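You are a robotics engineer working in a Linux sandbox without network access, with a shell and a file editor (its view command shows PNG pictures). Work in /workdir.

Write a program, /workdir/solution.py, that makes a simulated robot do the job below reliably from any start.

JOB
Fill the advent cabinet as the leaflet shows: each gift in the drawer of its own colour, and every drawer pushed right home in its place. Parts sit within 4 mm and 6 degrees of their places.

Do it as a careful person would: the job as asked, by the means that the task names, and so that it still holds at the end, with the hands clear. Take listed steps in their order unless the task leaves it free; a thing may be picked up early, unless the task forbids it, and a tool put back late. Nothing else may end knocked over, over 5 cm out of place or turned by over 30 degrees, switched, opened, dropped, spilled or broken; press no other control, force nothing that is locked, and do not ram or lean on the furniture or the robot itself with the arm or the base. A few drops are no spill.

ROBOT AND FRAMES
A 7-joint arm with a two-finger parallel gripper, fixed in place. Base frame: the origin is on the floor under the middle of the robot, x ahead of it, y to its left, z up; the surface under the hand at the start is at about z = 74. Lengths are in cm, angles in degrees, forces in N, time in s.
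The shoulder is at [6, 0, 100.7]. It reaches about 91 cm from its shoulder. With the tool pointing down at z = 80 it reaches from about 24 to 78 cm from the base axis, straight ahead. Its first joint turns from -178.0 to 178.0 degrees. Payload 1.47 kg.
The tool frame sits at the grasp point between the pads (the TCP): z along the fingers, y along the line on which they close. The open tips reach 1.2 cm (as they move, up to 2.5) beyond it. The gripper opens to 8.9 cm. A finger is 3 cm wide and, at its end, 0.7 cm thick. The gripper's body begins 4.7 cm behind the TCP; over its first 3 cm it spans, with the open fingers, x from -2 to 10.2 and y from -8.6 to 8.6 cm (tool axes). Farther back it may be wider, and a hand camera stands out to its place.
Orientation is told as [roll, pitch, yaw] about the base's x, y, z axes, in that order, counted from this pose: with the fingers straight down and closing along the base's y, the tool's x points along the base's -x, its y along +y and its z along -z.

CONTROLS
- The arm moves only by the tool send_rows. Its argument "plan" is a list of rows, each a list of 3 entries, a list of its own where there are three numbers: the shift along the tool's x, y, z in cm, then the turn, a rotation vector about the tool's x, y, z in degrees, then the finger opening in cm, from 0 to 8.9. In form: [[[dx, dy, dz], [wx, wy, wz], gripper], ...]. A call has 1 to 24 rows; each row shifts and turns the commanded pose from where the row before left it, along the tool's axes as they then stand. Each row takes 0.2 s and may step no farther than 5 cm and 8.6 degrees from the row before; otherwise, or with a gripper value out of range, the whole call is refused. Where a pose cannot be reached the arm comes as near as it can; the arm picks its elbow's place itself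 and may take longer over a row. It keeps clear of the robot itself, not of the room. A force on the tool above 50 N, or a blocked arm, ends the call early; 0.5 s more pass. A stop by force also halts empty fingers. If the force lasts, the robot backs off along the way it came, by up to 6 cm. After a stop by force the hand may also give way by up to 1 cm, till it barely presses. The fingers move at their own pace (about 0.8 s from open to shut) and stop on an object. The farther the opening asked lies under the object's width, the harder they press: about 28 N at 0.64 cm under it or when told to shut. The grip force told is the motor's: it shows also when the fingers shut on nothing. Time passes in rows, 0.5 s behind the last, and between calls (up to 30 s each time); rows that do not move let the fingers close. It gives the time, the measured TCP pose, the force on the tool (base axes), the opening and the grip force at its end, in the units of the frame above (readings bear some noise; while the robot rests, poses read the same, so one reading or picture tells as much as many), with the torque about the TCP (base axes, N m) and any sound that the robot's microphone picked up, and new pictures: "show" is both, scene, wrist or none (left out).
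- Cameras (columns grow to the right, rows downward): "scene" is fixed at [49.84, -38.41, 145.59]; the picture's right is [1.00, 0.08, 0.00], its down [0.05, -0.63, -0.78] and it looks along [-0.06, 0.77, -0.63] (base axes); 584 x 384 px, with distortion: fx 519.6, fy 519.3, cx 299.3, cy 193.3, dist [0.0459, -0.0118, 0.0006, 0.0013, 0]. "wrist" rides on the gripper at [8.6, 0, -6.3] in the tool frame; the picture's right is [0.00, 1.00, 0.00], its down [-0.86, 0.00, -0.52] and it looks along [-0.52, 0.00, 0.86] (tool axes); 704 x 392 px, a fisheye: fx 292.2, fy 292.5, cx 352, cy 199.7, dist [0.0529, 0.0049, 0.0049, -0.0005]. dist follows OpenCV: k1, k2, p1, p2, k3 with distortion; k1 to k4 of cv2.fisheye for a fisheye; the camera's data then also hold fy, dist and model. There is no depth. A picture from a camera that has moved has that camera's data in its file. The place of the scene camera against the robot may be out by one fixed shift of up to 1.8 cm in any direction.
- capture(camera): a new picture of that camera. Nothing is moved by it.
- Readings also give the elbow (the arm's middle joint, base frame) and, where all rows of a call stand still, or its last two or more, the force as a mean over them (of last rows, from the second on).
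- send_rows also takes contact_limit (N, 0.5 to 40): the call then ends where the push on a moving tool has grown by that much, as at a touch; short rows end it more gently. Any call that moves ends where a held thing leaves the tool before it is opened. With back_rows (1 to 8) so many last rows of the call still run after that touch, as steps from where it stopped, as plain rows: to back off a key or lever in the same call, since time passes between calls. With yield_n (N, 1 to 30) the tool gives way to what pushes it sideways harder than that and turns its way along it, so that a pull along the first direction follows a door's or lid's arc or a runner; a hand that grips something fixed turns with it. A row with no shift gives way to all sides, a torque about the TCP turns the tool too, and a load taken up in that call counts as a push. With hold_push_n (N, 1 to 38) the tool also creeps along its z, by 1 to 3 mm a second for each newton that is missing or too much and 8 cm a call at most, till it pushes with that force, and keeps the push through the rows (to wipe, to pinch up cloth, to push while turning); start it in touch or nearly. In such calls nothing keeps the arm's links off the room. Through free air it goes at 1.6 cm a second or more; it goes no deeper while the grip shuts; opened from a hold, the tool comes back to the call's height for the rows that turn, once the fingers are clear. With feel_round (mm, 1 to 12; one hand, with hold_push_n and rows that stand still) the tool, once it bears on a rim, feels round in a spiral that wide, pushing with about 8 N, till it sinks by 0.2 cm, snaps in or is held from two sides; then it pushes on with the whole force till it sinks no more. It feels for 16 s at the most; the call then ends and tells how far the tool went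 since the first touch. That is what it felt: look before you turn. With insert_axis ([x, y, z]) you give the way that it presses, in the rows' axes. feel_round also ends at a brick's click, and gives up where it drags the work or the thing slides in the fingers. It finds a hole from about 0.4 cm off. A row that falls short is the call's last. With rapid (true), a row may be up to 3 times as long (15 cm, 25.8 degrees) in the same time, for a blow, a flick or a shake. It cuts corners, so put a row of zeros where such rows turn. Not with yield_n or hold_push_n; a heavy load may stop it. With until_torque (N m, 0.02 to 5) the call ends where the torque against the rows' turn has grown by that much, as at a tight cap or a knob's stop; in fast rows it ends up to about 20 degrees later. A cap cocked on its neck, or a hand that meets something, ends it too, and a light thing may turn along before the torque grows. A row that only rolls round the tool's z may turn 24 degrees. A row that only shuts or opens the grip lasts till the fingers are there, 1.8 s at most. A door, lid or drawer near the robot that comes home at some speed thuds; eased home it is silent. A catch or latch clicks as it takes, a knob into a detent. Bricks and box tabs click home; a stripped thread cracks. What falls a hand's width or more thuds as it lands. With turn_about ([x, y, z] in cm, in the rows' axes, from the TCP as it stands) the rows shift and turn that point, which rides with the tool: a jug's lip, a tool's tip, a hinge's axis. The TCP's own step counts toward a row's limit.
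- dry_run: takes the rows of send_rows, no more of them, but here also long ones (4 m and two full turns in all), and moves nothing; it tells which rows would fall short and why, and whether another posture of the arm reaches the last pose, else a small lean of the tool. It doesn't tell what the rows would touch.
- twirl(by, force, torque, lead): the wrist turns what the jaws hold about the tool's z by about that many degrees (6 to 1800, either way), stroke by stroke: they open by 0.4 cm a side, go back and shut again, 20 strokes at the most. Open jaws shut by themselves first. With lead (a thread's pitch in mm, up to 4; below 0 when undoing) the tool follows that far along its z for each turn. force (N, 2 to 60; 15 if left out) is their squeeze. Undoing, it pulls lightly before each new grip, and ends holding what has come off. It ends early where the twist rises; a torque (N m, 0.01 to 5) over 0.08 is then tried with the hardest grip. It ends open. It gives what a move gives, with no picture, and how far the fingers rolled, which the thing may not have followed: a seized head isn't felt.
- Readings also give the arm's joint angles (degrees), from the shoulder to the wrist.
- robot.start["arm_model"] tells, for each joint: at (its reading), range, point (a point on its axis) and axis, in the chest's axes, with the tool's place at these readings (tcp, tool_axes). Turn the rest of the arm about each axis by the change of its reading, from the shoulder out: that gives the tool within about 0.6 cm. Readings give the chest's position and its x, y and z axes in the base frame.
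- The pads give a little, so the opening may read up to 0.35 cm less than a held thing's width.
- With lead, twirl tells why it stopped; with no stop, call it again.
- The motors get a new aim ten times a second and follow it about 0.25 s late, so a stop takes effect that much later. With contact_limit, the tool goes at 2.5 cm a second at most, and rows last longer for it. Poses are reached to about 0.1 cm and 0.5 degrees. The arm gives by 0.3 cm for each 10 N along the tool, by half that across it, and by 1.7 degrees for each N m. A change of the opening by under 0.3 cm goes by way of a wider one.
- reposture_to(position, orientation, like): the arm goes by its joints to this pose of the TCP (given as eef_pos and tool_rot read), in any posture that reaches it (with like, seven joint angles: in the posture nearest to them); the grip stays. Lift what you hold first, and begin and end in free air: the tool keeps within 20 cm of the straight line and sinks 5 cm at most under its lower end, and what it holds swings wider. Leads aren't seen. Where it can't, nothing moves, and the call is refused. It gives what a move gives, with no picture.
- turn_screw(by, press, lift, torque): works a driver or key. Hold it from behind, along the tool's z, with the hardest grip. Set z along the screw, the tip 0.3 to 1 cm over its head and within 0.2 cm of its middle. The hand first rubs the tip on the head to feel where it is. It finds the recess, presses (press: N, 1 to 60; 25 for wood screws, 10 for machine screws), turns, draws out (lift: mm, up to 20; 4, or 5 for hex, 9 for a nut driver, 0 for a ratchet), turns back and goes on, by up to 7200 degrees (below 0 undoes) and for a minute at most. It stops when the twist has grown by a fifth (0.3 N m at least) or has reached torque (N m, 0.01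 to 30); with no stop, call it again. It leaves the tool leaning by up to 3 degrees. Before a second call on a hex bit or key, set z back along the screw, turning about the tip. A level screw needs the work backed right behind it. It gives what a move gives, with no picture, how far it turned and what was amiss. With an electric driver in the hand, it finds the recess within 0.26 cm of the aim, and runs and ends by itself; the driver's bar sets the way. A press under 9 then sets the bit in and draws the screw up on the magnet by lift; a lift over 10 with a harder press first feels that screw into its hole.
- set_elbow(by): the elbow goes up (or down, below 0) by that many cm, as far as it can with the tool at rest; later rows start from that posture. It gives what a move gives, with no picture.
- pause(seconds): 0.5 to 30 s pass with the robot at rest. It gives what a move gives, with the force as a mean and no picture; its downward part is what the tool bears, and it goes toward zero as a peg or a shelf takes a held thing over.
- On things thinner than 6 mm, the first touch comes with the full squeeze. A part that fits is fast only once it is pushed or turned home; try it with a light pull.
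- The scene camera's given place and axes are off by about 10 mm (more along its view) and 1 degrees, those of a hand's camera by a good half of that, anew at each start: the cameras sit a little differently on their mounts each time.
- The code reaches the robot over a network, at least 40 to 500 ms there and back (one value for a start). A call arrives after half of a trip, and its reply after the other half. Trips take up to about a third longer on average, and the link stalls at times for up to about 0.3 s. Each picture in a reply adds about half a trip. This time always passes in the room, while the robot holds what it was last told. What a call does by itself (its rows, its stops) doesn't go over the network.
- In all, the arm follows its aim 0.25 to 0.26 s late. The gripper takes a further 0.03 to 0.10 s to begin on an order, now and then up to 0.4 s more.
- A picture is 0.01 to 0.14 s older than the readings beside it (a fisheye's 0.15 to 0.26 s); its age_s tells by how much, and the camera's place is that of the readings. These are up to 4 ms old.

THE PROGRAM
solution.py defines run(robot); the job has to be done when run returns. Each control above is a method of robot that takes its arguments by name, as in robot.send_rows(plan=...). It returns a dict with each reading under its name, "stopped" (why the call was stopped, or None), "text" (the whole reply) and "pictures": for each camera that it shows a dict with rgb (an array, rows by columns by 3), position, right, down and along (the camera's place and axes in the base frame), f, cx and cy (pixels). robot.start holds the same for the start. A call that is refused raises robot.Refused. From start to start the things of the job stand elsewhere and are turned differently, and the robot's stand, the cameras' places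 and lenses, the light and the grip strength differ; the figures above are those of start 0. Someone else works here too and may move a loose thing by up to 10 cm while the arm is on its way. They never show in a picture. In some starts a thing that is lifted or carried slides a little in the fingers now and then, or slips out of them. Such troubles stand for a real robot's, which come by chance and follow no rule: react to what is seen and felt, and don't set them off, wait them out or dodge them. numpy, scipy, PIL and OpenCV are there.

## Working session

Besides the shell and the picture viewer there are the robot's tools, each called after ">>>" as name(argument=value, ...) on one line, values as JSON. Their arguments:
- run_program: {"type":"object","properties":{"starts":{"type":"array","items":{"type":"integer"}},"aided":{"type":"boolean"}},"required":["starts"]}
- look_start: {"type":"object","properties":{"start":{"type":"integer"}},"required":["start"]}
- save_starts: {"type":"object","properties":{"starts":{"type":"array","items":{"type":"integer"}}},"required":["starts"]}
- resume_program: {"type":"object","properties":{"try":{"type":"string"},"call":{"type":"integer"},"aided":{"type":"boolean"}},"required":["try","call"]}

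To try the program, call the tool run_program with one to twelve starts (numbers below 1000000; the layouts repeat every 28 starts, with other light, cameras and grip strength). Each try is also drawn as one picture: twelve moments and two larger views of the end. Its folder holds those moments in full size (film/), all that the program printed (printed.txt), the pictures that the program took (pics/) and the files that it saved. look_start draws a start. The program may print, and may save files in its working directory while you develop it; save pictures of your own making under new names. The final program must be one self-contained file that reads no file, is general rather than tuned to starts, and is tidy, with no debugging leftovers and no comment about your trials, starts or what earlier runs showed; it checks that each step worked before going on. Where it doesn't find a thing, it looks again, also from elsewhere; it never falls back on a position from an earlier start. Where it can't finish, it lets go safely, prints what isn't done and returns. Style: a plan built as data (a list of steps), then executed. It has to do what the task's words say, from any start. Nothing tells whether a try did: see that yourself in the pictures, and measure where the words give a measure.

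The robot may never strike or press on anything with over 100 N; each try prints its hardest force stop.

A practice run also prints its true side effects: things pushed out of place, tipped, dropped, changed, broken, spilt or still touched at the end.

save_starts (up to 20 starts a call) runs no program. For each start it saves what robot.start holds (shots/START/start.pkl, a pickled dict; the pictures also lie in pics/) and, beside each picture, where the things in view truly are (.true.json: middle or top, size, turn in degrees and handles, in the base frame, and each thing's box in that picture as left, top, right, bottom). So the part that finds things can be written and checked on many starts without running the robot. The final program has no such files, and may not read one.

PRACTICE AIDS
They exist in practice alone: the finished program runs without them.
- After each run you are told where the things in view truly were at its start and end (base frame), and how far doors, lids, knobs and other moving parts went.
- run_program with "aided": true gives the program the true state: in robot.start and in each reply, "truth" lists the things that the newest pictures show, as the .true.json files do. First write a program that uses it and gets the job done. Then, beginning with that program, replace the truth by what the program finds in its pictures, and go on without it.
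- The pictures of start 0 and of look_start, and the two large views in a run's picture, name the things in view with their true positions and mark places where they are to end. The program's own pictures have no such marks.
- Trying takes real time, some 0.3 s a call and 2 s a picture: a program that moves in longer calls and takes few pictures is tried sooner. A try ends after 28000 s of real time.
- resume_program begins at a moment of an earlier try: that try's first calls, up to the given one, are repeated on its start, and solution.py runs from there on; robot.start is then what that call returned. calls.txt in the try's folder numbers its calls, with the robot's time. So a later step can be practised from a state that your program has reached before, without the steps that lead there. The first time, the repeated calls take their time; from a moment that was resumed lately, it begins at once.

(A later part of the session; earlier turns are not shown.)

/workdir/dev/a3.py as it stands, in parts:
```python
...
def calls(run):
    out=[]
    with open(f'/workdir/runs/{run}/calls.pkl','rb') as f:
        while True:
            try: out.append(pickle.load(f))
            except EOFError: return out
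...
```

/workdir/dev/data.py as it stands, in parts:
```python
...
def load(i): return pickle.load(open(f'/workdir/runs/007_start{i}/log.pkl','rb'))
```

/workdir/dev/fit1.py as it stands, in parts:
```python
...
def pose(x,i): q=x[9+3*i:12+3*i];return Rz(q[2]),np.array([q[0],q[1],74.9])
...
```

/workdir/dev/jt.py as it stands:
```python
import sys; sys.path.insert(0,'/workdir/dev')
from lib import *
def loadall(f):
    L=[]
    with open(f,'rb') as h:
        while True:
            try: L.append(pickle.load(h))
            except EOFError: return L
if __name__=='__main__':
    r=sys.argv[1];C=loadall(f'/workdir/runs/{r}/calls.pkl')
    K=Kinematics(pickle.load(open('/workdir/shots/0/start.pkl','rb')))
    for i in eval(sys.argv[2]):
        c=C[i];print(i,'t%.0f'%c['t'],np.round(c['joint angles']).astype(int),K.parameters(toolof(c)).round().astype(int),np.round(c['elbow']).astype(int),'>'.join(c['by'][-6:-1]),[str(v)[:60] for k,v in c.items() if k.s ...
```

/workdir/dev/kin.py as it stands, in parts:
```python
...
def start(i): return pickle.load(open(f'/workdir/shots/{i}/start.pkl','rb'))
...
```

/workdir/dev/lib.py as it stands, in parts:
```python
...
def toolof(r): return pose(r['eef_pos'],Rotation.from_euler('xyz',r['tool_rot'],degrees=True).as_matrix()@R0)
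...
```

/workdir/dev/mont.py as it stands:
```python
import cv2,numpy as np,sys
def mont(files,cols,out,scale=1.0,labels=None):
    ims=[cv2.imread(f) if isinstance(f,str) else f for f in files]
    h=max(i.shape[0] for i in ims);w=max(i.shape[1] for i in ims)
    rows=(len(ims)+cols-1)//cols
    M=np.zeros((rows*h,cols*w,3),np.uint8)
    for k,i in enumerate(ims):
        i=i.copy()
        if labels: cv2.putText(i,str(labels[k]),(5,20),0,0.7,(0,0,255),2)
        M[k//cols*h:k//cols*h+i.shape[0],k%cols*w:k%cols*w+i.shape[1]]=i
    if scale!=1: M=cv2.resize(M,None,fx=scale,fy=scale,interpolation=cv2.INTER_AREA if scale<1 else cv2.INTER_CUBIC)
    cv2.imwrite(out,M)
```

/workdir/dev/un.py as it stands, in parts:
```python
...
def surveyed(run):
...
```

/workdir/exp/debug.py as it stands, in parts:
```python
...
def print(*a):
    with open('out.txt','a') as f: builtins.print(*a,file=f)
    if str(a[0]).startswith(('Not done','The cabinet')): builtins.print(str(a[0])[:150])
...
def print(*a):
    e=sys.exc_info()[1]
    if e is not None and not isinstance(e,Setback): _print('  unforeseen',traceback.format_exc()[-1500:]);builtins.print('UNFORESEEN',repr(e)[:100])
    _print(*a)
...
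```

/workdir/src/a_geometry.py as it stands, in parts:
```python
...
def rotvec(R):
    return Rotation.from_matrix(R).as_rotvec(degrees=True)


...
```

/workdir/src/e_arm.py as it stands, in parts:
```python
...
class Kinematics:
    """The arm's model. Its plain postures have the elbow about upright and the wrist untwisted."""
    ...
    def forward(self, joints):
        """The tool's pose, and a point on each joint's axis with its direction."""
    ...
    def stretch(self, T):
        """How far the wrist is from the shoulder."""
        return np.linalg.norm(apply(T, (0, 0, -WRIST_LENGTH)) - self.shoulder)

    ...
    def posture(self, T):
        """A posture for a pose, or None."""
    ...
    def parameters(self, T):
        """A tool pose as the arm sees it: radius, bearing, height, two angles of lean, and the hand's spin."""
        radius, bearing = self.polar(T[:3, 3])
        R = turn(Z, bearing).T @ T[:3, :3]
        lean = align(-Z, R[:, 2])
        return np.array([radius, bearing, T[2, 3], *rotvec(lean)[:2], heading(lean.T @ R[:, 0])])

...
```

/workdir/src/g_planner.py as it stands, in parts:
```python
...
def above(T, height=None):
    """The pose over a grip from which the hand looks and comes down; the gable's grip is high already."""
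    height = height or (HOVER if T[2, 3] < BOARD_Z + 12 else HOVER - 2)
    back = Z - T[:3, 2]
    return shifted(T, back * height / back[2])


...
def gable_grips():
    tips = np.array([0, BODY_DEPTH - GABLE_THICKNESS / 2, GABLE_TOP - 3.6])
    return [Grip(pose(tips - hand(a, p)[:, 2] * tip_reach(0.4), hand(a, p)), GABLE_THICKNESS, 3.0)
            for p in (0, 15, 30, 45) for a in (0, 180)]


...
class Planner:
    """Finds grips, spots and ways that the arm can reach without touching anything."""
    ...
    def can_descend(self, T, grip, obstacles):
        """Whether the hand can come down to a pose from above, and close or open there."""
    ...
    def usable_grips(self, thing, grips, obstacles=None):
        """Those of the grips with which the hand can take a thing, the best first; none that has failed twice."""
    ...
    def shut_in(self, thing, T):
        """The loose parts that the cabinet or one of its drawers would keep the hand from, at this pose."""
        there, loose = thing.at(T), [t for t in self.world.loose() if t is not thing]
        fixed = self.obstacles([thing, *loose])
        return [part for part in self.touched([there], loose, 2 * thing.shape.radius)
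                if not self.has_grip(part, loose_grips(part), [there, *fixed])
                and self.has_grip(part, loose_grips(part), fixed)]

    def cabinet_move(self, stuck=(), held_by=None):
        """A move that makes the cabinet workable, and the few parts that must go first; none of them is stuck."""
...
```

>>> run_program(starts=[148,149,150,151,152,153,154,155,156,157,158,159])

```text
start 148: the program ran to its end; ended at 1235 s after 556 calls; force stops 0; side effects: none; picture: runs/042_start148/film.png
truly, at the start (base frame, cm): advent cabinet middle [61.8, 44.1, 83.1], turned 76.0 degrees; red drawer middle [37.0, 38.9, 76.7], turned 55.0 degrees; red ribbon reel middle [45.1, 7.8, 74.9], turned 41.0 degrees; green drawer middle [52.3, 11.0, 76.7], turned 136.0 degrees; green ink cube middle [56.4, 19.1, 75.8], turned 36.0 degrees; yellow drawer middle [70.6, 11.2, 76.7], turned 109.0 degrees; yellow glitter pot middle [16.3, 37.2, 75.0], turned -149.0 degrees; blue drawer middle [13.2, 46.4, 75.8], turned 112.0 degrees; blue tiny parcel middle [43.0, 21.0, 75.8], turned -46.0 degrees; pink drawer middle [54.4, 0.6, 76.5], turned 17.0 degrees; pink ink cube middle [43.6, 30.1, 75.8], turned -115.0 degrees; teal drawer middle [36.5, 58.3, 76.7], turned 23.0 degrees; teal glitter pot middle [53.2, 24.7, 75.9], turned 150.0 degrees; orange drawer middle [24.7, 41.5, 76.7], turned -31.0 degrees; orange tiny parcel middle [39.0, 16.0, 75.4], turned 91.0 degrees; purple drawer middle [65.8, 21.0, 76.7], turned -65.0 degrees
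truly, at the end (base frame, cm): advent cabinet middle [56.4, 36.3, 83.5], turned -45.0 degrees; red drawer middle [49.5, 40.7, 84.5], turned -45.0 degrees; green drawer middle [53.3, 37.0, 84.5], turned -45.0 degrees; yellow drawer middle [57.1, 33.2, 84.5], turned -45.0 degrees; blue drawer middle [60.8, 29.4, 84.5], turned -45.0 degrees; pink drawer middle [49.5, 40.7, 80.3], turned -45.0 degrees; teal drawer middle [53.3, 36.9, 80.3], turned -45.0 degrees; orange drawer middle [57.1, 33.1, 80.3], turned -45.0 degrees; purple drawer middle [60.9, 29.4, 80.3], turned -45.0 degrees; black project board middle [49.0, 28.9, 74.4], turned -45.0 degrees
find the things
stand the cabinet on the board
put the red gift into its drawer
centre the red gift
slide the red drawer into its cell
push the red drawer home
put the green gift into its drawer
centre the green gift
slide the green drawer into its cell
push the green drawer home
put the yellow gift into its drawer
  the yellow gift slipped out of the fingers
put the yellow gift into its drawer
centre the yellow gift
slide the yellow drawer into its cell
push the yellow drawer home
put the blue gift into its drawer
  the blue gift slipped out of the fingers
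put the blue gift into its drawer
centre the blue gift
slide the blue drawer into its cell
push the blue drawer home
put the pink gift into its drawer
centre the pink gift
slide the pink drawer into its cell
push the pink drawer home
put the teal gift into its drawer
centre the teal gift
slide the teal drawer into its cell
push the teal drawer home
put the orange gift into its drawer
centre the orange gift
slide the orange drawer into its cell
push the orange drawer home
put the purple gift into its drawer
centre the purple gift
slide the purple drawer into its cell
push the purple drawer home
check the cabinet
The cabinet is filled.

start 149: the program ran to its end; ended at 997 s after 475 calls; force stops 0; side effects: none; picture: runs/042_start149/film.png
truly, at the start (base frame, cm): advent cabinet middle [54.8, 29.3, 83.5], turned -45.0 degrees; red drawer middle [38.6, 37.9, 76.7], turned -45.0 degrees; red ribbon reel middle [47.9, 25.2, 75.8], turned -72.0 degrees; green drawer middle [54.2, 4.0, 76.7], turned -45.0 degrees; green ink cube middle [53.2, 19.2, 75.8], turned -55.0 degrees; yellow drawer middle [69.5, 7.0, 76.7], turned -45.0 degrees; yellow glitter pot middle [41.8, 24.4, 75.9], turned 71.0 degrees; blue drawer middle [25.5, 46.7, 76.3], turned -40.0 degrees; blue tiny parcel middle [45.5, 18.1, 75.8], turned 134.0 degrees; pink drawer middle [58.9, -7.8, 76.7], turned -42.0 degrees; pink ink cube middle [72.7, -4.3, 74.9], turned -153.0 degrees; teal drawer middle [32.5, 44.1, 76.7], turned -45.0 degrees; teal glitter pot middle [35.2, 61.6, 75.0], turned -63.0 degrees; orange drawer middle [24.5, 33.4, 76.7], turned -122.0 degrees; orange tiny parcel middle [24.1, 23.5, 75.5], turned 108.0 degrees; purple drawer middle [63.4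, 13.2, 76.7], turned -45.0 degrees
truly, at the end (base frame, cm): advent cabinet middle [54.8, 29.3, 83.5], turned -45.0 degrees; red drawer middle [47.8, 33.8, 84.5], turned -45.0 degrees; green drawer middle [51.6, 30.0, 84.5], turned -45.0 degrees; yellow drawer middle [55.4, 26.2, 84.5], turned -45.0 degrees; blue drawer middle [59.2, 22.4, 84.5], turned -45.0 degrees; pink drawer middle [47.8, 33.8, 80.3], turned -45.0 degrees; teal drawer middle [51.7, 29.9, 80.3], turned -45.0 degrees; orange drawer middle [55.4, 26.2, 80.3], turned -45.0 degrees; purple drawer middle [59.2, 22.5, 80.3], turned -45.0 degrees; black project board middle [47.7, 22.3, 74.4], turned -45.0 degrees
find the things
stand the cabinet on the board
put the red gift into its drawer
centre the red gift
slide the red drawer into its cell
push the red drawer home
put the green gift into its drawer
centre the green gift
slide the green drawer into its cell
push the green drawer home
put the yellow gift into its drawer
centre the yellow gift
slide the yellow drawer into its cell
push the yellow drawer home
put the blue gift into its drawer
centre the blue gift
slide the blue drawer into its cell
push the blue drawer home
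put the pink gift into its drawer
centre the pink gift
slide the pink drawer into its cell
push the pink drawer home
put the teal gift into its drawer
centre the teal gift
slide the teal drawer into its cell
push the teal drawer home
put the orange gift into its drawer
centre the orange gift
slide the orange drawer into its cell
push the orange drawer home
put the purple gift into its drawer
centre the purple gift
slide the purple drawer into its cell
push the purple drawer home
check the cabinet
The cabinet is filled.

start 150: the program ran to its end; ended at 1168 s after 518 calls; force stops 0; side effects: none; picture: runs/042_start150/film.png
truly, at the start (base frame, cm): advent cabinet middle [54.8, 36.4, 83.5], turned -45.0 degrees; red drawer middle [38.6, 45.0, 76.7], turned -45.0 degrees; red ribbon reel middle [12.4, 46.0, 74.9], turned 48.0 degrees; green drawer middle [48.4, 6.1, 76.6], turned 101.0 degrees; green ink cube middle [55.0, -2.9, 75.2], turned 126.0 degrees; yellow drawer middle [72.0, 17.0, 76.7], turned 128.0 degrees; yellow glitter pot middle [26.8, 27.5, 75.4], turned -140.0 degrees; blue drawer middle [21.0, 49.0, 76.3], turned -137.0 degrees; blue tiny parcel middle [37.9, 29.3, 75.8], turned 110.0 degrees; pink drawer middle [60.3, 4.9, 76.7], turned -45.0 degrees; pink ink cube middle [56.6, 10.7, 75.8], turned 150.0 degrees; teal drawer middle [24.1, 61.4, 75.8], turned -74.0 degrees; teal glitter pot middle [48.1, 53.0, 75.0], turned -114.0 degrees; orange drawer middle [29.5, 39.4, 76.7], turned 114.0 degrees; orange tiny parcel middle [41.6, 32.9, 75.8], turned 136.0 degrees; purple drawer middle [59.0, 17.2, 76.7], turned -113.0 degrees
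truly, at the end (base frame, cm): advent cabinet middle [54.8, 36.4, 83.5], turned -45.0 degrees; red drawer middle [47.8, 40.9, 84.5], turned -45.0 degrees; green drawer middle [51.6, 37.1, 84.5], turned -45.0 degrees; yellow drawer middle [55.4, 33.3, 84.5], turned -45.0 degrees; blue drawer middle [59.2, 29.5, 84.5], turned -45.0 degrees; pink drawer middle [47.9, 40.8, 80.3], turned -45.0 degrees; teal drawer middle [51.7, 37.0, 80.3], turned -45.0 degrees; orange drawer middle [55.4, 33.3, 80.3], turned -45.0 degrees; purple drawer middle [59.2, 29.5, 80.3], turned -45.0 degrees; black project board middle [47.7, 29.3, 74.4], turned -45.0 degrees
find the things
stand the cabinet on the board
put the red gift into its drawer
centre the red gift
slide the red drawer into its cell
push the red drawer home
put the green gift into its drawer
centre the green gift
slide the green drawer into its cell
push the green drawer home
put the yellow gift into its drawer
  the yellow gift slipped out of the fingers
put the yellow gift into its drawer
  the yellow gift can't be gripped as it lies
put the yellow gift into its drawer
centre the yellow gift
slide the yellow drawer into its cell
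push the yellow drawer home
put the blue gift into its drawer
  the fingers didn't close squarely on the blue gift
put the blue gift into its drawer
centre the blue gift
slide the blue drawer into its cell
push the blue drawer home
put the pink gift into its drawer
centre the pink gift
slide the pink drawer into its cell
push the pink drawer home
put the teal gift into its drawer
centre the teal gift
slide the teal drawer into its cell
push the teal drawer home
put the orange gift into its drawer
  the orange gift slipped out of the fingers
put the orange gift into its drawer
centre the orange gift
slide the orange drawer into its cell
push the orange drawer home
put the purple gift into its drawer
centre the purple gift
slide the purple drawer into its cell
push the purple drawer home
check the cabinet
The cabinet is filled.

start 151: the program ran to its end; ended at 969 s after 507 calls; force stops 0; side effects: none; picture: runs/042_start151/film.png
truly, at the start (base frame, cm): advent cabinet middle [41.4, 61.7, 83.3], turned -89.0 degrees; red drawer middle [24.5, 66.2, 76.7], turned -45.0 degrees; red ribbon reel middle [29.0, 32.8, 75.5], turned -151.0 degrees; green drawer middle [37.0, 41.2, 76.7], turned -119.0 degrees; green ink cube middle [43.5, 21.7, 75.8], turned 60.0 degrees; yellow drawer middle [58.1, 39.3, 76.7], turned 156.0 degrees; yellow glitter pot middle [11.7, 67.5, 75.9], turned -63.0 degrees; blue drawer middle [2.6, 68.4, 76.2], turned -87.0 degrees; blue tiny parcel middle [8.6, 63.4, 75.8], turned -117.0 degrees; pink drawer middle [46.5, 28.6, 76.7], turned -51.0 degrees; pink ink cube middle [28.7, 72.3, 75.8], turned -138.0 degrees; teal drawer middle [22.7, 77.3, 76.7], turned -149.0 degrees; teal glitter pot middle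 [11.0, 47.7, 75.0], turned 49.0 degrees; orange drawer middle [15.5, 58.0, 76.7], turned -36.0 degrees; orange tiny parcel middle [18.5, 46.4, 75.8], turned 4.0 degrees; purple drawer middle [49.2, 45.2, 76.7], turned -83.0 degrees
truly, at the end (base frame, cm): advent cabinet middle [40.9, 57.9, 83.5], turned -45.0 degrees; red drawer middle [34.0, 62.2, 84.5], turned -45.0 degrees; green drawer middle [37.8, 58.4, 84.5], turned -44.0 degrees; yellow drawer middle [41.5, 54.8, 84.5], turned -45.0 degrees; blue drawer middle [45.3, 51.0, 84.5], turned -45.0 degrees; pink drawer middle [34.0, 62.2, 80.3], turned -45.0 degrees; teal drawer middle [37.8, 58.5, 80.3], turned -45.0 degrees; orange drawer middle [41.5, 54.8, 80.3], turned -45.0 degrees; purple drawer middle [45.4, 50.9, 80.3], turned -45.0 degrees; black project board middle [33.6, 50.6, 74.4], turned -45.0 degrees
find the things
stand the cabinet on the board
put the red gift into its drawer
centre the red gift
slide the red drawer into its cell
push the red drawer home
put the green gift into its drawer
centre the green gift
slide the green drawer into its cell
push the green drawer home
put the yellow gift into its drawer
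centre the yellow gift
slide the yellow drawer into its cell
push the yellow drawer home
put the blue gift into its drawer
centre the blue gift
slide the blue drawer into its cell
push the blue drawer home
put the pink gift into its drawer
centre the pink gift
slide the pink drawer into its cell
push the pink drawer home
put the teal gift into its drawer
centre the teal gift
slide the teal drawer into its cell
push the teal drawer home
put the orange gift into its drawer
centre the orange gift
slide the orange drawer into its cell
push the orange drawer home
put the purple gift into its drawer
  the purple gift slipped out of the fingers
put the purple gift into its drawer
centre the purple gift
slide the purple drawer into its cell
push the purple drawer home
check the cabinet
The cabinet is filled.

start 152: the program ran to its end; ended at 1189 s after 616 calls; force stops 0; side effects: none; picture: runs/042_start152/film.png
truly, at the start (base frame, cm): advent cabinet middle [61.8, 22.2, 83.5], turned -45.0 degrees; red drawer middle [44.1, 30.3, 76.7], turned 173.0 degrees; red ribbon reel middle [40.0, 15.6, 75.8], turned -68.0 degrees; green drawer middle [57.5, -7.7, 76.7], turned -9.0 degrees; green ink cube middle [81.8, -3.8, 75.3], turned 67.0 degrees; yellow drawer middle [72.0, 3.0, 76.7], turned 149.0 degrees; yellow glitter pot middle [44.4, 54.8, 75.0], turned -59.0 degrees; blue drawer middle [29.6, 21.6, 76.7], turned -73.0 degrees; blue tiny parcel middle [49.6, 8.0, 75.8], turned -1.0 degrees; pink drawer middle [66.5, -12.7, 76.7], turned 50.0 degrees; pink ink cube middle [56.4, 2.6, 75.8], turned -42.0 degrees; teal drawer middle [39.5, 37.0, 76.7], turned -45.0 degrees; teal glitter pot middle [39.9, 49.9, 75.0], turned 44.0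 degrees; orange drawer middle [49.4, 18.9, 76.7], turned 93.0 degrees; orange tiny parcel middle [33.0, 12.9, 75.2], turned -144.0 degrees; purple drawer middle [63.0, 7.3, 76.7], turned -123.0 degrees
truly, at the end (base frame, cm): advent cabinet middle [60.5, 21.0, 83.5], turned -45.0 degrees; red drawer middle [53.5, 25.4, 84.5], turned -45.0 degrees; green drawer middle [57.3, 21.6, 84.5], turned -44.0 degrees; yellow drawer middle [61.2, 17.8, 84.5], turned -45.0 degrees; blue drawer middle [65.0, 14.1, 84.5], turned -44.0 degrees; pink drawer middle [53.5, 25.4, 80.3], turned -45.0 degrees; teal drawer middle [57.3, 21.6, 80.3], turned -45.0 degrees; orange drawer middle [61.1, 17.9, 80.3], turned -45.0 degrees; purple drawer middle [65.0, 14.1, 80.3], turned -44.0 degrees; black project board middle [54.8, 15.2, 74.4], turned -45.0 degrees
find the things
stand the cabinet on the board
put the red gift into its drawer
centre the red gift
  the red drawer can't be gripped as it lies
centre the red gift
slide the red drawer into its cell
push the red drawer home
put the green gift into its drawer
  the fingers didn't close squarely on the green gift
put the green gift into its drawer
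centre the green gift
slide the green drawer into its cell
push the green drawer home
put the yellow gift into its drawer
centre the yellow gift
slide the yellow drawer into its cell
push the yellow drawer home
put the blue gift into its drawer
centre the blue gift
slide the blue drawer into its cell
push the blue drawer home
put the pink gift into its drawer
centre the pink gift
slide the pink drawer into its cell
push the pink drawer home
put the teal gift into its drawer
centre the teal gift
slide the teal drawer into its cell
push the teal drawer home
put the orange gift into its drawer
centre the orange gift
slide the orange drawer into its cell
push the orange drawer home
put the purple gift into its drawer
centre the purple gift
slide the purple drawer into its cell
push the purple drawer home
check the cabinet
The cabinet is filled.

start 153: the program ran to its end; ended at 1074 s after 538 calls; force stops 0; side effects: none; picture: runs/042_start153/film.png
truly, at the start (base frame, cm): advent cabinet middle [69.4, 22.0, 83.5], turned -90.0 degrees; red drawer middle [64.1, 39.5, 76.7], turned -90.0 degrees; red ribbon reel middle [42.1, 42.7, 75.3], turned 87.0 degrees; green drawer middle [43.0, 9.3, 76.4], turned -108.0 degrees; green ink cube middle [72.6, 36.6, 75.8], turned 71.0 degrees; yellow drawer middle [66.6, -5.0, 76.7], turned -3.0 degrees; yellow glitter pot middle [43.3, 48.9, 75.4], turned -154.0 degrees; blue drawer middle [58.1, 60.9, 75.8], turned -73.0 degrees; blue tiny parcel middle [56.0, 9.8, 75.8], turned -53.0 degrees; pink drawer middle [54.7, -4.1, 76.7], turned -134.0 degrees; pink ink cube middle [59.9, 25.3, 75.8], turned 47.0 degrees; teal drawer middle [65.5, 48.2, 76.7], turned -36.0 degrees; teal glitter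 pot middle [69.2, 5.2, 75.9], turned -93.0 degrees; orange drawer middle [51.3, 41.8, 76.7], turned 17.0 degrees; orange tiny parcel middle [58.9, 19.6, 75.8], turned 53.0 degrees; purple drawer middle [61.6, 11.1, 76.7], turned 179.0 degrees
truly, at the end (base frame, cm): advent cabinet middle [70.3, 18.9, 83.5], turned -91.0 degrees; red drawer middle [68.7, 27.0, 84.5], turned -91.0 degrees; green drawer middle [68.6, 21.6, 84.5], turned -91.0 degrees; yellow drawer middle [68.4, 16.2, 84.5], turned -91.0 degrees; blue drawer middle [68.4, 11.0, 84.5], turned -91.0 degrees; pink drawer middle [68.7, 26.9, 80.3], turned -90.0 degrees; teal drawer middle [68.6, 21.7, 80.3], turned -91.0 degrees; orange drawer middle [68.5, 16.3, 80.3], turned -91.0 degrees; purple drawer middle [68.4, 10.9, 80.3], turned -91.0 degrees; black project board middle [59.5, 22.0, 74.4], turned -90.0 degrees
find the things
stand the cabinet on the board
put the red gift into its drawer
centre the red gift
slide the red drawer into its cell
push the red drawer home
put the green gift into its drawer
centre the green gift
slide the green drawer into its cell
push the green drawer home
put the yellow gift into its drawer
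centre the yellow gift
slide the yellow drawer into its cell
push the yellow drawer home
put the blue gift into its drawer
centre the blue gift
slide the blue drawer into its cell
push the blue drawer home
put the pink gift into its drawer
centre the pink gift
slide the pink drawer into its cell
push the pink drawer home
put the teal gift into its drawer
centre the teal gift
slide the teal drawer into its cell
push the teal drawer home
put the orange gift into its drawer
centre the orange gift
slide the orange drawer into its cell
push the orange drawer home
put the purple gift into its drawer
centre the purple gift
slide the purple drawer into its cell
push the purple drawer home
check the cabinet
The cabinet is filled.

start 154: the program ran to its end; ended at 1229 s after 546 calls; force stops 0; side effects: none; picture: runs/042_start154/film.png
truly, at the start (base frame, cm): advent cabinet middle [37.1, 54.1, 83.5], turned -45.0 degrees; red drawer middle [21.1, 55.5, 76.7], turned -126.0 degrees; red ribbon reel middle [5.7, 48.0, 74.9], turned -148.0 degrees; green drawer middle [39.4, 30.4, 76.7], turned -41.0 degrees; green ink cube middle [50.3, 46.0, 75.8], turned -168.0 degrees; yellow drawer middle [52.1, 29.2, 76.7], turned 48.0 degrees; yellow glitter pot middle [30.7, 22.8, 75.0], turned -34.0 degrees; blue drawer middle [3.1, 57.5, 76.7], turned 107.0 degrees; blue tiny parcel middle [42.1, 38.9, 75.8], turned 25.0 degrees; pink drawer middle [40.8, 14.3, 76.6], turned 120.0 degrees; pink ink cube middle [23.8, 35.4, 75.8], turned 31.0 degrees; teal drawer middle [7.0, 69.6, 76.4], turned -63.0 degrees; teal glitter pot middle [29.8, 47.3, 75.9], turned -20.0 degrees; orange drawer middle [10.5, 43.3, 76.4], turned 135.0 degrees; orange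 tiny parcel middle [23.5, 47.7, 75.8], turned 32.0 degrees; purple drawer middle [47.7, 36.6, 76.7], turned 135.0 degrees
truly, at the end (base frame, cm): advent cabinet middle [37.1, 54.1, 83.5], turned -45.0 degrees; red drawer middle [30.1, 58.5, 84.5], turned -45.0 degrees; green drawer middle [34.0, 54.7, 84.5], turned -45.0 degrees; yellow drawer middle [37.7, 50.9, 84.5], turned -45.0 degrees; blue drawer middle [41.6, 47.1, 84.5], turned -45.0 degrees; pink drawer middle [30.1, 58.6, 80.3], turned -45.0 degrees; teal drawer middle [34.0, 54.7, 80.3], turned -45.0 degrees; orange drawer middle [37.7, 51.0, 80.3], turned -45.0 degrees; purple drawer middle [41.6, 47.1, 80.3], turned -45.0 degrees; black project board middle [30.1, 47.0, 74.4], turned -45.0 degrees
find the things
stand the cabinet on the board
put the red gift into its drawer
centre the red gift
slide the red drawer into its cell
push the red drawer home
put the green gift into its drawer
centre the green gift
slide the green drawer into its cell
push the green drawer home
put the yellow gift into its drawer
centre the yellow gift
slide the yellow drawer into its cell
push the yellow drawer home
put the blue gift into its drawer
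  the fingers met something on their way to the blue gift
put the blue gift into its drawer
  the blue gift slipped out of the fingers
put the blue gift into its drawer
centre the blue gift
slide the blue drawer into its cell
push the blue drawer home
put the pink gift into its drawer
centre the pink gift
slide the pink drawer into its cell
push the pink drawer home
put the teal gift into its drawer
centre the teal gift
slide the teal drawer into its cell
push the teal drawer home
put the orange gift into its drawer
centre the orange gift
slide the orange drawer into its cell
push the orange drawer home
put the purple gift into its drawer
  the purple drawer slipped out of the fingers
put the purple gift into its drawer
centre the purple gift
slide the purple drawer into its cell
push the purple drawer home
check the cabinet
The cabinet is filled.

start 155: the program ran to its end; ended at 1057 s after 520 calls; force stops 0; side effects: none; picture: runs/042_start155/film.png
truly, at the start (base frame, cm): advent cabinet middle [40.6, 57.6, 83.5], turned -45.0 degrees; red drawer middle [21.4, 63.1, 76.7], turned 43.0 degrees; red ribbon reel middle [60.1, 43.3, 75.8], turned 6.0 degrees; green drawer middle [40.0, 32.2, 76.7], turned -45.0 degrees; green ink cube middle [27.2, 31.6, 74.9], turned -126.0 degrees; yellow drawer middle [56.0, 29.4, 76.7], turned 11.0 degrees; yellow glitter pot middle [40.9, 45.5, 75.9], turned -133.0 degrees; blue drawer middle [11.1, 58.4, 76.7], turned 114.0 degrees; blue tiny parcel middle [35.4, 35.4, 75.8], turned -167.0 degrees; pink drawer middle [43.3, 21.0, 76.7], turned 146.0 degrees; pink ink cube middle [35.4, 51.7, 75.8], turned 70.0 degrees; teal drawer middle [14.4, 77.1, 76.4], turned -122.0 degrees; teal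 glitter pot middle [9.4, 49.0, 75.0], turned -41.0 degrees; orange drawer middle [24.3, 53.4, 76.7], turned -61.0 degrees; orange tiny parcel middle [30.1, 48.7, 75.8], turned -31.0 degrees; purple drawer middle [48.2, 36.5, 76.7], turned 38.0 degrees
truly, at the end (base frame, cm): advent cabinet middle [47.5, 51.6, 83.5], turned -46.0 degrees; red drawer middle [40.7, 56.1, 84.5], turned -46.0 degrees; green drawer middle [44.4, 52.4, 84.5], turned -46.0 degrees; yellow drawer middle [48.2, 48.5, 84.5], turned -46.0 degrees; blue drawer middle [51.9, 44.7, 84.5], turned -46.0 degrees; pink drawer middle [40.7, 56.1, 80.3], turned -46.0 degrees; teal drawer middle [44.4, 52.3, 80.3], turned -46.0 degrees; orange drawer middle [48.1, 48.5, 80.3], turned -46.0 degrees; purple drawer middle [51.9, 44.7, 80.3], turned -46.0 degrees; black project board middle [33.6, 50.6, 74.4], turned -45.0 degrees; advent cabinet leaflet middle [77.9, 48.2, 87.3], turned -51.0 degrees
find the things
stand the cabinet on the board
put the red gift into its drawer
centre the red gift
slide the red drawer into its cell
push the red drawer home
put the green gift into its drawer
centre the green gift
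slide the green drawer into its cell
push the green drawer home
put the yellow gift into its drawer
centre the yellow gift
slide the yellow drawer into its cell
push the yellow drawer home
put the blue gift into its drawer
centre the blue gift
slide the blue drawer into its cell
push the blue drawer home
put the pink gift into its drawer
centre the pink gift
slide the pink drawer into its cell
push the pink drawer home
put the teal gift into its drawer
centre the teal gift
slide the teal drawer into its cell
push the teal drawer home
put the orange gift into its drawer
centre the orange gift
slide the orange drawer into its cell
push the orange drawer home
put the purple gift into its drawer
centre the purple gift
slide the purple drawer into its cell
push the purple drawer home
check the cabinet
The cabinet is filled.

start 156: the program ran to its end; ended at 627 s after 316 calls; force stops 0; side effects: none; picture: runs/042_start156/film.png
truly, at the start (base frame, cm): advent cabinet middle [28.7, 68.6, 83.0], turned 153.0 degrees; red drawer middle [9.1, 69.4, 76.7], turned 32.0 degrees; red ribbon reel middle [5.5, 41.4, 74.9], turned 179.0 degrees; green drawer middle [25.1, 33.6, 76.7], turned 97.0 degrees; green ink cube middle [-5.3, 50.2, 74.9], turned -148.0 degrees; yellow drawer middle [39.4, 34.4, 76.7], turned -118.0 degrees; yellow glitter pot middle [24.4, 44.1, 75.9], turned 87.0 degrees; blue drawer middle [-7.7, 61.4, 76.7], turned -36.0 degrees; blue tiny parcel middle [27.6, 52.7, 75.8], turned 67.0 degrees; pink drawer middle [32.0, 26.1, 76.7], turned -45.0 degrees; pink ink cube middle [52.7, 35.4, 74.9], turned 117.0 degrees; teal drawer middle [1.6, 78.3, 76.5], turned -23.0 degrees; teal glitter pot middle [11.5, 43.1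, 75.9], turned -78.0 degrees; orange drawer middle [11.8, 55.8, 76.7], turned 47.0 degrees; orange tiny parcel middle [-2.5, 57.3, 75.8], turned -43.0 degrees; purple drawer middle [33.1, 41.2, 76.7], turned -22.0 degrees
truly, at the end (base frame, cm): advent cabinet middle [28.7, 68.6, 83.0], turned 153.0 degrees; red drawer middle [9.1, 69.4, 76.7], turned 32.0 degrees; red ribbon reel middle [8.6, 70.2, 76.2], turned 108.0 degrees; green drawer middle [25.1, 33.6, 76.7], turned 97.0 degrees; green ink cube middle [23.9, 33.5, 76.2], turned -173.0 degrees; yellow drawer middle [39.4, 34.4, 76.7], turned -118.0 degrees; yellow glitter pot middle [40.3, 33.8, 76.3], turned 17.0 degrees; blue drawer middle [19.9, 44.6, 76.7], turned -58.0 degrees; blue tiny parcel middle [20.7, 45.1, 76.2], turned 121.0 degrees; pink drawer middle [27.2, 52.2, 76.7], turned -63.0 degrees; pink ink cube middle [28.1, 52.7, 76.2], turned 117.0 degrees; teal drawer middle [20.8, 57.2, 76.7], turned 66.0 degrees; teal glitter pot middle [19.9, 57.8, 76.3], turned -148.0 degrees; orange drawer middle [10.2, 51.1, 76.7], turned -45.0 degrees; orange tiny parcel middle [10.8, 51.9, 76.2], turned -45.0 degrees; purple drawer middle [32.3, 44.3, 76.7], turned -72.0 degrees
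find the things
stand the cabinet on the board
  there is no spot for the cabinet
stand the cabinet on the board
  there is no spot for the cabinet
stand the cabinet on the board
  there is no spot for the cabinet
stand the cabinet on the board
  there is no spot for the cabinet
stand the cabinet on the board
  there is no spot for the cabinet
stand the cabinet on the board
  there is no spot for the cabinet
stand the cabinet on the board
  there is no spot for the cabinet
put the red gift into its drawer
centre the red gift
put the green gift into its drawer
  the green gift slipped out of the fingers
put the green gift into its drawer
centre the green gift
put the yellow gift into its drawer
centre the yellow gift
put the blue gift into its drawer
centre the blue gift
put the pink gift into its drawer
centre the pink gift
put the teal gift into its drawer
centre the teal gift
put the orange gift into its drawer
centre the orange gift
put the purple gift into its drawer
centre the purple gift
stand the cabinet on the board
  there is no spot for the cabinet
stand the cabinet on the board
  there is no spot for the cabinet
stand the cabinet on the board
  there is no spot for the cabinet
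stand the cabinet on the board
  there is no spot for the cabinet
stand the cabinet on the board
  there is no spot for the cabinet
Not done: stand the cabinet on the board; slide the red drawer into its cell; push the red drawer home; slide the green drawer into its cell; push the green drawer home; slide the yellow drawer into its cell; push the yellow drawer home; slide the blue drawer into its cell; push the blue drawer home; slide the pink drawer into its cell; push the pink drawer home; slide the teal drawer into its cell; push the teal drawer home; slide the orange drawer into its cell; push the orange drawer home; slide the purple drawer into its cell; push the purple drawer home; check the cabinet

start 157: the program ran to its end; ended at 1258 s after 539 calls; force stops 0; side effects: none; picture: runs/042_start157/film.png
truly, at the start (base frame, cm): advent cabinet middle [40.6, 57.6, 83.5], turned -45.0 degrees; red drawer middle [19.5, 61.6, 76.7], turned -38.0 degrees; red ribbon reel middle [24.0, 54.2, 75.8], turned -178.0 degrees; green drawer middle [42.8, 32.8, 76.7], turned 153.0 degrees; green ink cube middle [36.8, 47.0, 75.8], turned 18.0 degrees; yellow drawer middle [55.4, 35.3, 76.7], turned -45.0 degrees; blue drawer middle [9.7, 67.8, 76.7], turned 176.0 degrees; blue tiny parcel middle [29.2, 44.3, 75.8], turned -140.0 degrees; pink drawer middle [49.8, 24.8, 76.7], turned -46.0 degrees; pink ink cube middle [48.8, 59.4, 74.9], turned 133.0 degrees; teal drawer middle [20.6, 75.5, 76.7], turned 154.0 degrees; teal glitter pot middle [15.5, 43.3, 75.2], turned -41.0 degrees; orange drawer middle [10.5, 53.5, 76.7], turned -30.0 degrees; orange tiny parcel middle [34.0, 51.5, 75.8], turned -138.0 degrees; purple drawer middle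 [48.8, 40.6, 76.7], turned -134.0 degrees; purple ribbon reel middle [24.0, 69.9, 75.8], turned -67.0 degrees
truly, at the end (base frame, cm): advent cabinet middle [30.3, 68.5, 83.5], turned -46.0 degrees; red drawer middle [23.5, 73.0, 84.5], turned -46.0 degrees; green drawer middle [27.2, 69.1, 84.5], turned -46.0 degrees; yellow drawer middle [30.9, 65.4, 84.5], turned -46.0 degrees; blue drawer middle [34.7, 61.5, 84.5], turned -46.0 degrees; pink drawer middle [23.5, 73.0, 80.3], turned -46.0 degrees; teal drawer middle [27.2, 69.1, 80.3], turned -46.0 degrees; orange drawer middle [31.0, 65.3, 80.3], turned -46.0 degrees; purple drawer middle [34.7, 61.5, 80.3], turned -46.0 degrees; black project board middle [33.6, 50.6, 74.4], turned -45.0 degrees
find the things
stand the cabinet on the board
put the red gift into its drawer
centre the red gift
slide the red drawer into its cell
push the red drawer home
put the green gift into its drawer
centre the green gift
slide the green drawer into its cell
push the green drawer home
put the yellow gift into its drawer
centre the yellow gift
slide the yellow drawer into its cell
push the yellow drawer home
put the blue gift into its drawer
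centre the blue gift
slide the blue drawer into its cell
push the blue drawer home
put the pink gift into its drawer
  the pink gift can't be gripped as it lies
put the pink gift into its drawer
stand the cabinet on the board
centre the pink gift
slide the pink drawer into its cell
push the pink drawer home
put the teal gift into its drawer
centre the teal gift
slide the teal drawer into its cell
push the teal drawer home
put the orange gift into its drawer
centre the orange gift
slide the orange drawer into its cell
push the orange drawer home
put the purple gift into its drawer
centre the purple gift
slide the purple drawer into its cell
push the purple drawer home
check the cabinet
The cabinet is filled.

start 158: the program ran to its end; ended at 1070 s after 493 calls; force stops 0; side effects: none; picture: runs/042_start158/film.png
truly, at the start (base frame, cm): advent cabinet middle [26.5, 57.6, 83.5], turned -45.0 degrees; red drawer middle [16.2, 55.6, 76.7], turned 55.0 degrees; red ribbon reel middle [11.5, 63.5, 75.8], turned -100.0 degrees; green drawer middle [22.0, 29.5, 76.7], turned 155.0 degrees; green ink cube middle [24.9, 48.6, 75.8], turned 121.0 degrees; yellow drawer middle [41.3, 32.4, 76.7], turned -140.0 degrees; yellow glitter pot middle [16.3, 71.4, 75.9], turned -77.0 degrees; blue drawer middle [-8.2, 63.3, 76.7], turned 116.0 degrees; blue tiny parcel middle [11.4, 32.7, 74.9], turned -103.0 degrees; pink drawer middle [29.9, 23.7, 76.7], turned -148.0 degrees; pink ink cube middle [37.6, 66.6, 74.9], turned -98.0 degrees; teal drawer middle [2.5, 66.2, 76.7], turned 133.0 degrees; teal glitter pot middle [16.1, 41.0, 75.9], turned -143.0 degrees; orange drawer middle [-5.0, 51.9, 76.4], turned 32.0 degrees; orange tiny parcel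 middle [36.9, 18.4, 74.9], turned 27.0 degrees; purple drawer middle [33.6, 40.1, 76.7], turned 97.0 degrees
truly, at the end (base frame, cm): advent cabinet middle [26.5, 57.6, 83.5], turned -45.0 degrees; red drawer middle [19.6, 62.0, 84.5], turned -45.0 degrees; green drawer middle [23.4, 58.2, 84.5], turned -45.0 degrees; yellow drawer middle [27.1, 54.5, 84.5], turned -45.0 degrees; blue drawer middle [30.9, 50.7, 84.5], turned -45.0 degrees; pink drawer middle [19.6, 62.0, 80.3], turned -45.0 degrees; teal drawer middle [23.4, 58.2, 80.3], turned -45.0 degrees; orange drawer middle [27.1, 54.5, 80.3], turned -45.0 degrees; purple drawer middle [31.0, 50.6, 80.3], turned -45.0 degrees; black project board middle [19.4, 50.6, 74.4], turned -45.0 degrees
find the things
stand the cabinet on the board
put the red gift into its drawer
centre the red gift
slide the red drawer into its cell
push the red drawer home
put the green gift into its drawer
centre the green gift
slide the green drawer into its cell
push the green drawer home
put the yellow gift into its drawer
centre the yellow gift
slide the yellow drawer into its cell
push the yellow drawer home
put the blue gift into its drawer
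centre the blue gift
slide the blue drawer into its cell
push the blue drawer home
put the pink gift into its drawer
centre the pink gift
slide the pink drawer into its cell
push the pink drawer home
put the teal gift into its drawer
centre the teal gift
slide the teal drawer into its cell
push the teal drawer home
put the orange gift into its drawer
centre the orange gift
slide the orange drawer into its cell
push the orange drawer home
put the purple gift into its drawer
centre the purple gift
slide the purple drawer into its cell
push the purple drawer home
check the cabinet
The cabinet is filled.

start 159: the program ran to its end; ended at 1131 s after 556 calls; force stops 0; side effects: none; picture: runs/042_start159/film.png
truly, at the start (base frame, cm): advent cabinet middle [33.6, 50.5, 83.5], turned -45.0 degrees; red drawer middle [7.2, 59.9, 76.7], turned 48.0 degrees; red ribbon reel middle [30.8, 39.7, 75.8], turned 16.0 degrees; green drawer middle [35.4, 28.2, 76.7], turned -134.0 degrees; green ink cube middle [17.2, 30.3, 75.4], turned 44.0 degrees; yellow drawer middle [48.3, 28.2, 76.7], turned -45.0 degrees; yellow glitter pot middle [24.8, 20.1, 75.0], turned 37.0 degrees; blue drawer middle [-4.2, 59.7, 76.3], turned 125.0 degrees; blue tiny parcel middle [23.2, 67.2, 75.8], turned 14.0 degrees; pink drawer middle [35.2, 12.9, 76.7], turned -48.0 degrees; pink ink cube middle [21.6, 23.3, 74.9], turned 51.0 degrees; teal drawer middle [9.1, 69.8, 76.8], turned 39.0 degrees; teal glitter pot middle [15.2, 36.0, 75.9], turned -140.0 degrees; orange drawer middle [3.5, 43.6, 76.5], turned -86.0 degrees; orange tiny parcel middle [24.1, 33.0, 75.8], turned 9.0 degrees; purple drawer middle [40.7, 34.5, 76.7], turned 146.0 degrees
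truly, at the end (base frame, cm): advent cabinet middle [33.6, 50.5, 83.5], turned -45.0 degrees; red drawer middle [26.7, 54.9, 84.5], turned -45.0 degrees; green drawer middle [30.4, 51.2, 84.5], turned -45.0 degrees; yellow drawer middle [34.2, 47.4, 84.5], turned -45.0 degrees; blue drawer middle [38.0, 43.6, 84.5], turned -45.0 degrees; pink drawer middle [26.6, 55.0, 80.3], turned -45.0 degrees; teal drawer middle [30.4, 51.2, 80.3], turned -45.0 degrees; orange drawer middle [34.2, 47.4, 80.3], turned -45.0 degrees; purple drawer middle [38.0, 43.6, 80.3], turned -45.0 degrees; black project board middle [26.5, 43.5, 74.4], turned -45.0 degrees
find the things
stand the cabinet on the board
put the red gift into its drawer
centre the red gift
slide the red drawer into its cell
push the red drawer home
put the green gift into its drawer
centre the green gift
slide the green drawer into its cell
push the green drawer home
put the yellow gift into its drawer
centre the yellow gift
slide the yellow drawer into its cell
push the yellow drawer home
put the blue gift into its drawer
centre the blue gift
slide the blue drawer into its cell
push the blue drawer home
put the pink gift into its drawer
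  the pink gift can't be gripped as it lies
put the pink gift into its drawer
centre the pink gift
slide the pink drawer into its cell
push the pink drawer home
put the teal gift into its drawer
centre the teal gift
slide the teal drawer into its cell
push the teal drawer home
put the orange gift into its drawer
centre the orange gift
slide the orange drawer into its cell
push the orange drawer home
put the purple gift into its drawer
  the fingers didn't close squarely on the purple drawer
put the purple gift into its drawer
centre the purple gift
slide the purple drawer into its cell
push the purple drawer home
check the cabinet
The cabinet is filled.
```

```bash
cd /workdir/dev; cat un.py; cat tc.py; ls ../runs/042_start156/ ../runs/042_start156/pics | head -24; head -14 ../runs/042_start156/calls.txt | cut -c1-150
```

```text
"""views of a try without logs"""
from lib import *
import json,os
def frames(run):
    out={}
    for f in glob.glob(f'/workdir/runs/{run}/pics/*_wrist.json'): out[int(f.split('/')[-1].split('_')[0])]=(f[:-4]+'png',json.load(open(f)))
    return dict(sorted(out.items()))
def frame_view(fr,cam,opening=8.9):
    f,j=fr;T=pose(j['position'],Rotation.from_matrix(np.array([j['right'],j['down'],j['along']]).T).as_matrix())
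    return View(dict(j,rgb=cv2.imread(f)[:,:,::-1].copy()),cam,T@inverse(NOMINAL),opening)
def surveyed(run):
    F=frames(run);w=World(None);p=f'/workdir/runs/{run}/offline.pkl'
    if not os.path.exists(p):
        views=[frame_view(fr,w.camera) for fr in list(F.values())[1:8]]
        w.find(w.board,views);w.calibrate([w.board],views,[10,7,4,3])
        for t in w.missing(): w.find(t,views)
        level=[d for d in w.drawers.values() if d.pose is not None and Planner(None,w).is_flat(d)]
        w.calibrate([w.board,*level],views,[4,3,3])
        pickle.dump(({t.name:t.pose for t in w.things},w.camera.mount,w.camera.gain),open(p,'wb'))
    S,w.camera.mount,w.camera.gain=pickle.load(open(p,'rb'))
    for t in w.things: t.put(S[t.name])
    return w,F
"""crops of the last picture of each gift before its drawer goes into its cell"""
import sys,json,glob,cv2,numpy as np
from mont import mont
ims=[];lab=[]
for run in sys.argv[1:]:
    rows=[]
    for f in sorted(glob.glob(f'/workdir/runs/{run}/pics/*_wrist.json')):
        j=json.load(open(f));rows.append((f,np.array(j['position']),j['along'],int(f.split('/')[-1].split('_')[0])))
    got=[a for a,b in zip(rows,rows[1:]) if a[2][2]<-.99 and b[2][2]<-.99 and np.linalg.norm(a[1]-b[1])<1.5 and 9<b[3]-a[3]<18 and (abs(a[1][2]-95.8)<.5 or abs(a[1][2]-91.5)<.5)]
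    print(run,[g[3] for g in got])
    for g in got[:9]: ims.append(cv2.imread(g[0][:-4]+'png')[130:290,282:422]);lab.append('%s:%d'%(run[-3:],g[3]))
    for _ in range(9-len(got)): ims.append(np.zeros((160,140,3),np.uint8));lab.append('')
mont(ims,9,'/tmp/v.png',1.25,lab)
../runs/042_start156/:
calls.txt
film
film.png
pics
printed.txt
solution.py

../runs/042_start156/pics:
000_scene.json
000_scene.png
000_wrist.json
000_wrist.png
002_wrist.json
002_wrist.png
005_wrist.json
005_wrist.png
007_wrist.json
007_wrist.png
010_wrist.json
010_wrist.png
013_wrist.json
013_wrist.png
015_wrist.json
1 3.8 s reposture_to
2 4.5 s send_rows
3 7.4 s send_rows
4 8.2 s send_rows
5 11.6 s send_rows
6 13.1 s send_rows
7 16.0 s send_rows
8 16.7 s send_rows
9 19.9 s send_rows
10 20.7 s send_rows
11 24.0 s send_rows
12 24.8 s send_rows
13 28.2 s send_rows
14 29.6 s reposture_to
```

>>> save_starts(starts=[156])

```text
shots/156: start.pkl, pics/000_scene.true.json, pics/000_wrist.true.json
```

```bash
cd /workdir/dev; cat > /tmp/d4.py <<'EOF'
import sys; sys.path.insert(0,'/workdir/dev')
from un import *
w,F=surveyed('042_start156')
st=pickle.load(open('/workdir/shots/156/start.pkl','rb'));K=Kinematics(st)
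class A: pose=toolof(st)
w.arm=A;P=Planner(K,w)
S=pickle.load(open('/workdir/dev/state16.pkl','rb'))
for t in (w.board,w.cabinet,w.leaflet): print(t.name,t.place,rotvec(t.pose[:3,:3]),'%.1f'%t.tilt,'| other',S[t.name][:3,3],rotvec(S[t.name][:3,:3]))
print(K.shoulder,Kinematics(pickle.load(open('/workdir/shots/16/start.pkl','rb'))).shoulder)
fixed=[w.leaflet]
print('usable',len(list(P.usable_grips(w.cabinet,gable_grips(),fixed))),'stuck',[t.name for t in P.shut_in(w.cabinet,w.cabinet.pose)])
for C in (w.cabinet.pose,S['cabinet']):
  for g in gable_grips():
    T=C@g.pose;print(K.parameters(T).round(),'%.1f'%K.stretch(above(T)),K.posture(above(T)),K.posture(T),P.can_descend(T,g,fixed))
print(P.cabinet_move()[0] is not None)
EOF
OMP_NUM_THREADS=1 python /tmp/d4.py | cut -c1-200
```

```text
board [19.39 50.54 74.  ] [  0.     0.   134.98] 0.0 | other [19.44 50.6  74.  ] [  0.     0.   135.01]
cabinet [30.   71.82 74.58] [  2.77   0.72 152.99] 2.1 | other [29.98 71.75 74.4 ] [  3.23   2.48 152.66]
leaflet [57.59 36.5  74.  ] [  0.     0.   -44.46] 0.0 | other [57.71 36.6  74.  ] [  0.    0.  -44.3]
[  6.    -0.02 100.7 ] [  5.99   0.01 100.7 ]
usable 2 stuck []
[70. 72. 91.  2.  1. 81.] 73.1 None [ 71.12  59.76   0.01  35.7    1.96  85.25 -82.07] False
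[ 70.  72.  91.   2.   1. -99.] 73.1 None [71.11 59.78  0.01 35.66  1.96 85.27 97.93] False
[70. 71. 91. 17. -1. 82.] 72.2 None [ 65.71  55.2    0.06  45.64  17.1   79.78 -90.29] False
[ 70.  72.  91. -13.   3. -99.] 74.3 None None False
[70. 71. 90. 32. -3. 82.] 71.6 [ 58.99  56.98   0.12  38.45  31.59  88.3  -95.71] [ 60.66  55.29   0.09  49.23  32.27  79.72 -99.16] True
[  70.   73.   90.  -28.    6. -100.] 75.8 None None False
[70. 70. 90. 47. -5. 82.] 71.3 [  53.77   59.69    0.12   39.66   45.81   90.86 -102.36] [  56.1    58.73    0.08   48.87   46.6    83.53 -106.77] True
[  70.   73.   90.  -42.    8. -100.] 77.3 None None False
[70. 72. 91.  2.  2. 81.] 74.0 None None False
[ 70.  72.  91.   2.   2. -99.] 74.0 None None False
[70. 71. 90. 17. -0. 81.] 73.0 None [ 65.51  60.17   0.08  36.71  16.95  84.82 -88.65] False
[ 71.  72.  91. -13.   4. -99.] 75.2 None None False
[70. 71. 90. 32. -2. 81.] 72.3 None [ 60.49  58.81   0.1   43.04  31.92  83.05 -96.91] False
[ 71.  73.  90. -27.   7. -99.] 76.6 None None False
[70. 70. 90. 47. -4. 81.] 71.9 [ 53.58  64.68   0.19  31.03  45.73  94.22 -98.7 ] [  55.99   61.43    0.08   44.24   46.27   85.63 -104.26] True
[  71.   73.   90.  -42.   10. -100.] 78.1 None None False
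True
```

```bash
cd /workdir/dev; cat > /tmp/d5.py <<'EOF'
import sys; sys.path.insert(0,'/workdir/dev')
from jt import *
st=pickle.load(open('/workdir/shots/156/start.pkl','rb'));K=Kinematics(st);print(np.array(st['arm_model']['range']).T)
for q4 in (0,10,15,20,22,25,28,31): print(q4,'%.2f'%K.stretch(K.forward([0,50,0,q4,0,80,0])[0]),end='; ')
print()
for i in range(28):
    S=pickle.load(open(f'/workdir/dev/state{i}.pkl','rb'));s=[K.stretch(above(S['cabinet']@g.pose)) for g in gable_grips()]
    if min(s)>64: print(i,np.round(s,1))
m=[]
for d in glob.glob('/workdir/runs/0[0-2]*/calls.pkl'):
    try: C=loadall(d)
    except Exception: continue
    c=min(C,key=lambda c:c['joint angles'][3]);m.append((c['joint angles'][3],d[14:28],[str(v)[:90] for k,v in c.items() if k.startswith('out of')]))
print(*sorted(m)[:6],sep='\n')
EOF
OMP_NUM_THREADS=1 timeout 500 python /tmp/d5.py | cut -c1-200; grep -n "GABLE" ../src/b_kit.py; grep -n "FULL_STRETCH" ../src/*.py | cut -c1-120
```

```text
[[-175. -116. -175.   -3. -175.  -95. -175.]
 [ 175.  118.  175.  181.  175.  178.  175.]]
0 71.13; 10 72.06; 15 72.33; 20 72.46; 22 72.47; 25 72.46; 28 72.39; 31 72.28; 
2 [66.2 66.2 67.6 65.  69.3 64.3 71.1 64.1]
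10 [65.8 65.8 64.9 67.  64.4 68.4 64.4 70.1]
13 [71.8 71.8 74.3 69.6 76.9 67.8 79.4 66.6]
15 [72.  72.  73.9 70.4 75.9 69.2 78.  68.5]
16 [74.  74.  73.  75.2 72.3 76.6 71.9 78.1]
17 [71.9 71.9 73.8 70.3 75.8 69.2 77.9 68.5]
25 [66.3 66.3 67.8 65.2 69.5 64.4 71.3 64.2]
27 [71.  71.  72.4 69.9 73.9 69.3 75.6 69. ]
(19.7, '017_start12/ca', [])
(25.5, '019_start14/ca', ['row 3 (row 3: joint 6, 7 at its end (1 is at the shoulder); short by 0.7 cm and 0.0 degree'])
(26.5, '018_start15/ca', [])
(26.7, '022_start44/ca', [])
(27.9, '026_start71/ca', [])
(29.3, '024_start11/ca', [])
22:GABLE_THICKNESS, EAVES, GABLE_TOP = 0.4, 12.65, 17.1
47:    gable = [(-w, BODY_TOP), (w, BODY_TOP), (-w, EAVES), (w, EAVES), (0, GABLE_TOP)]
50:              Solid([(x, y, z) for x, z in gable for y in (BODY_DEPTH - GABLE_THICKNESS, BODY_DEPTH)])]
../src/e_arm.py:4:WRIST_LENGTH, FULL_STRETCH = 24.7, 72.0
../src/e_arm.py:69:        if self.stretch(T) > FULL_STRETCH:
../src/e_arm.py:102:        return next((P for P in options if self.stretch(P) < FULL_STRETCH - 0.3), T)
../src/g_planner.py:161:        if T[2, 2] > 0 or abs(self.kinematics.parameters(T)[5]) > 170 or self.kinematics.stretch
```

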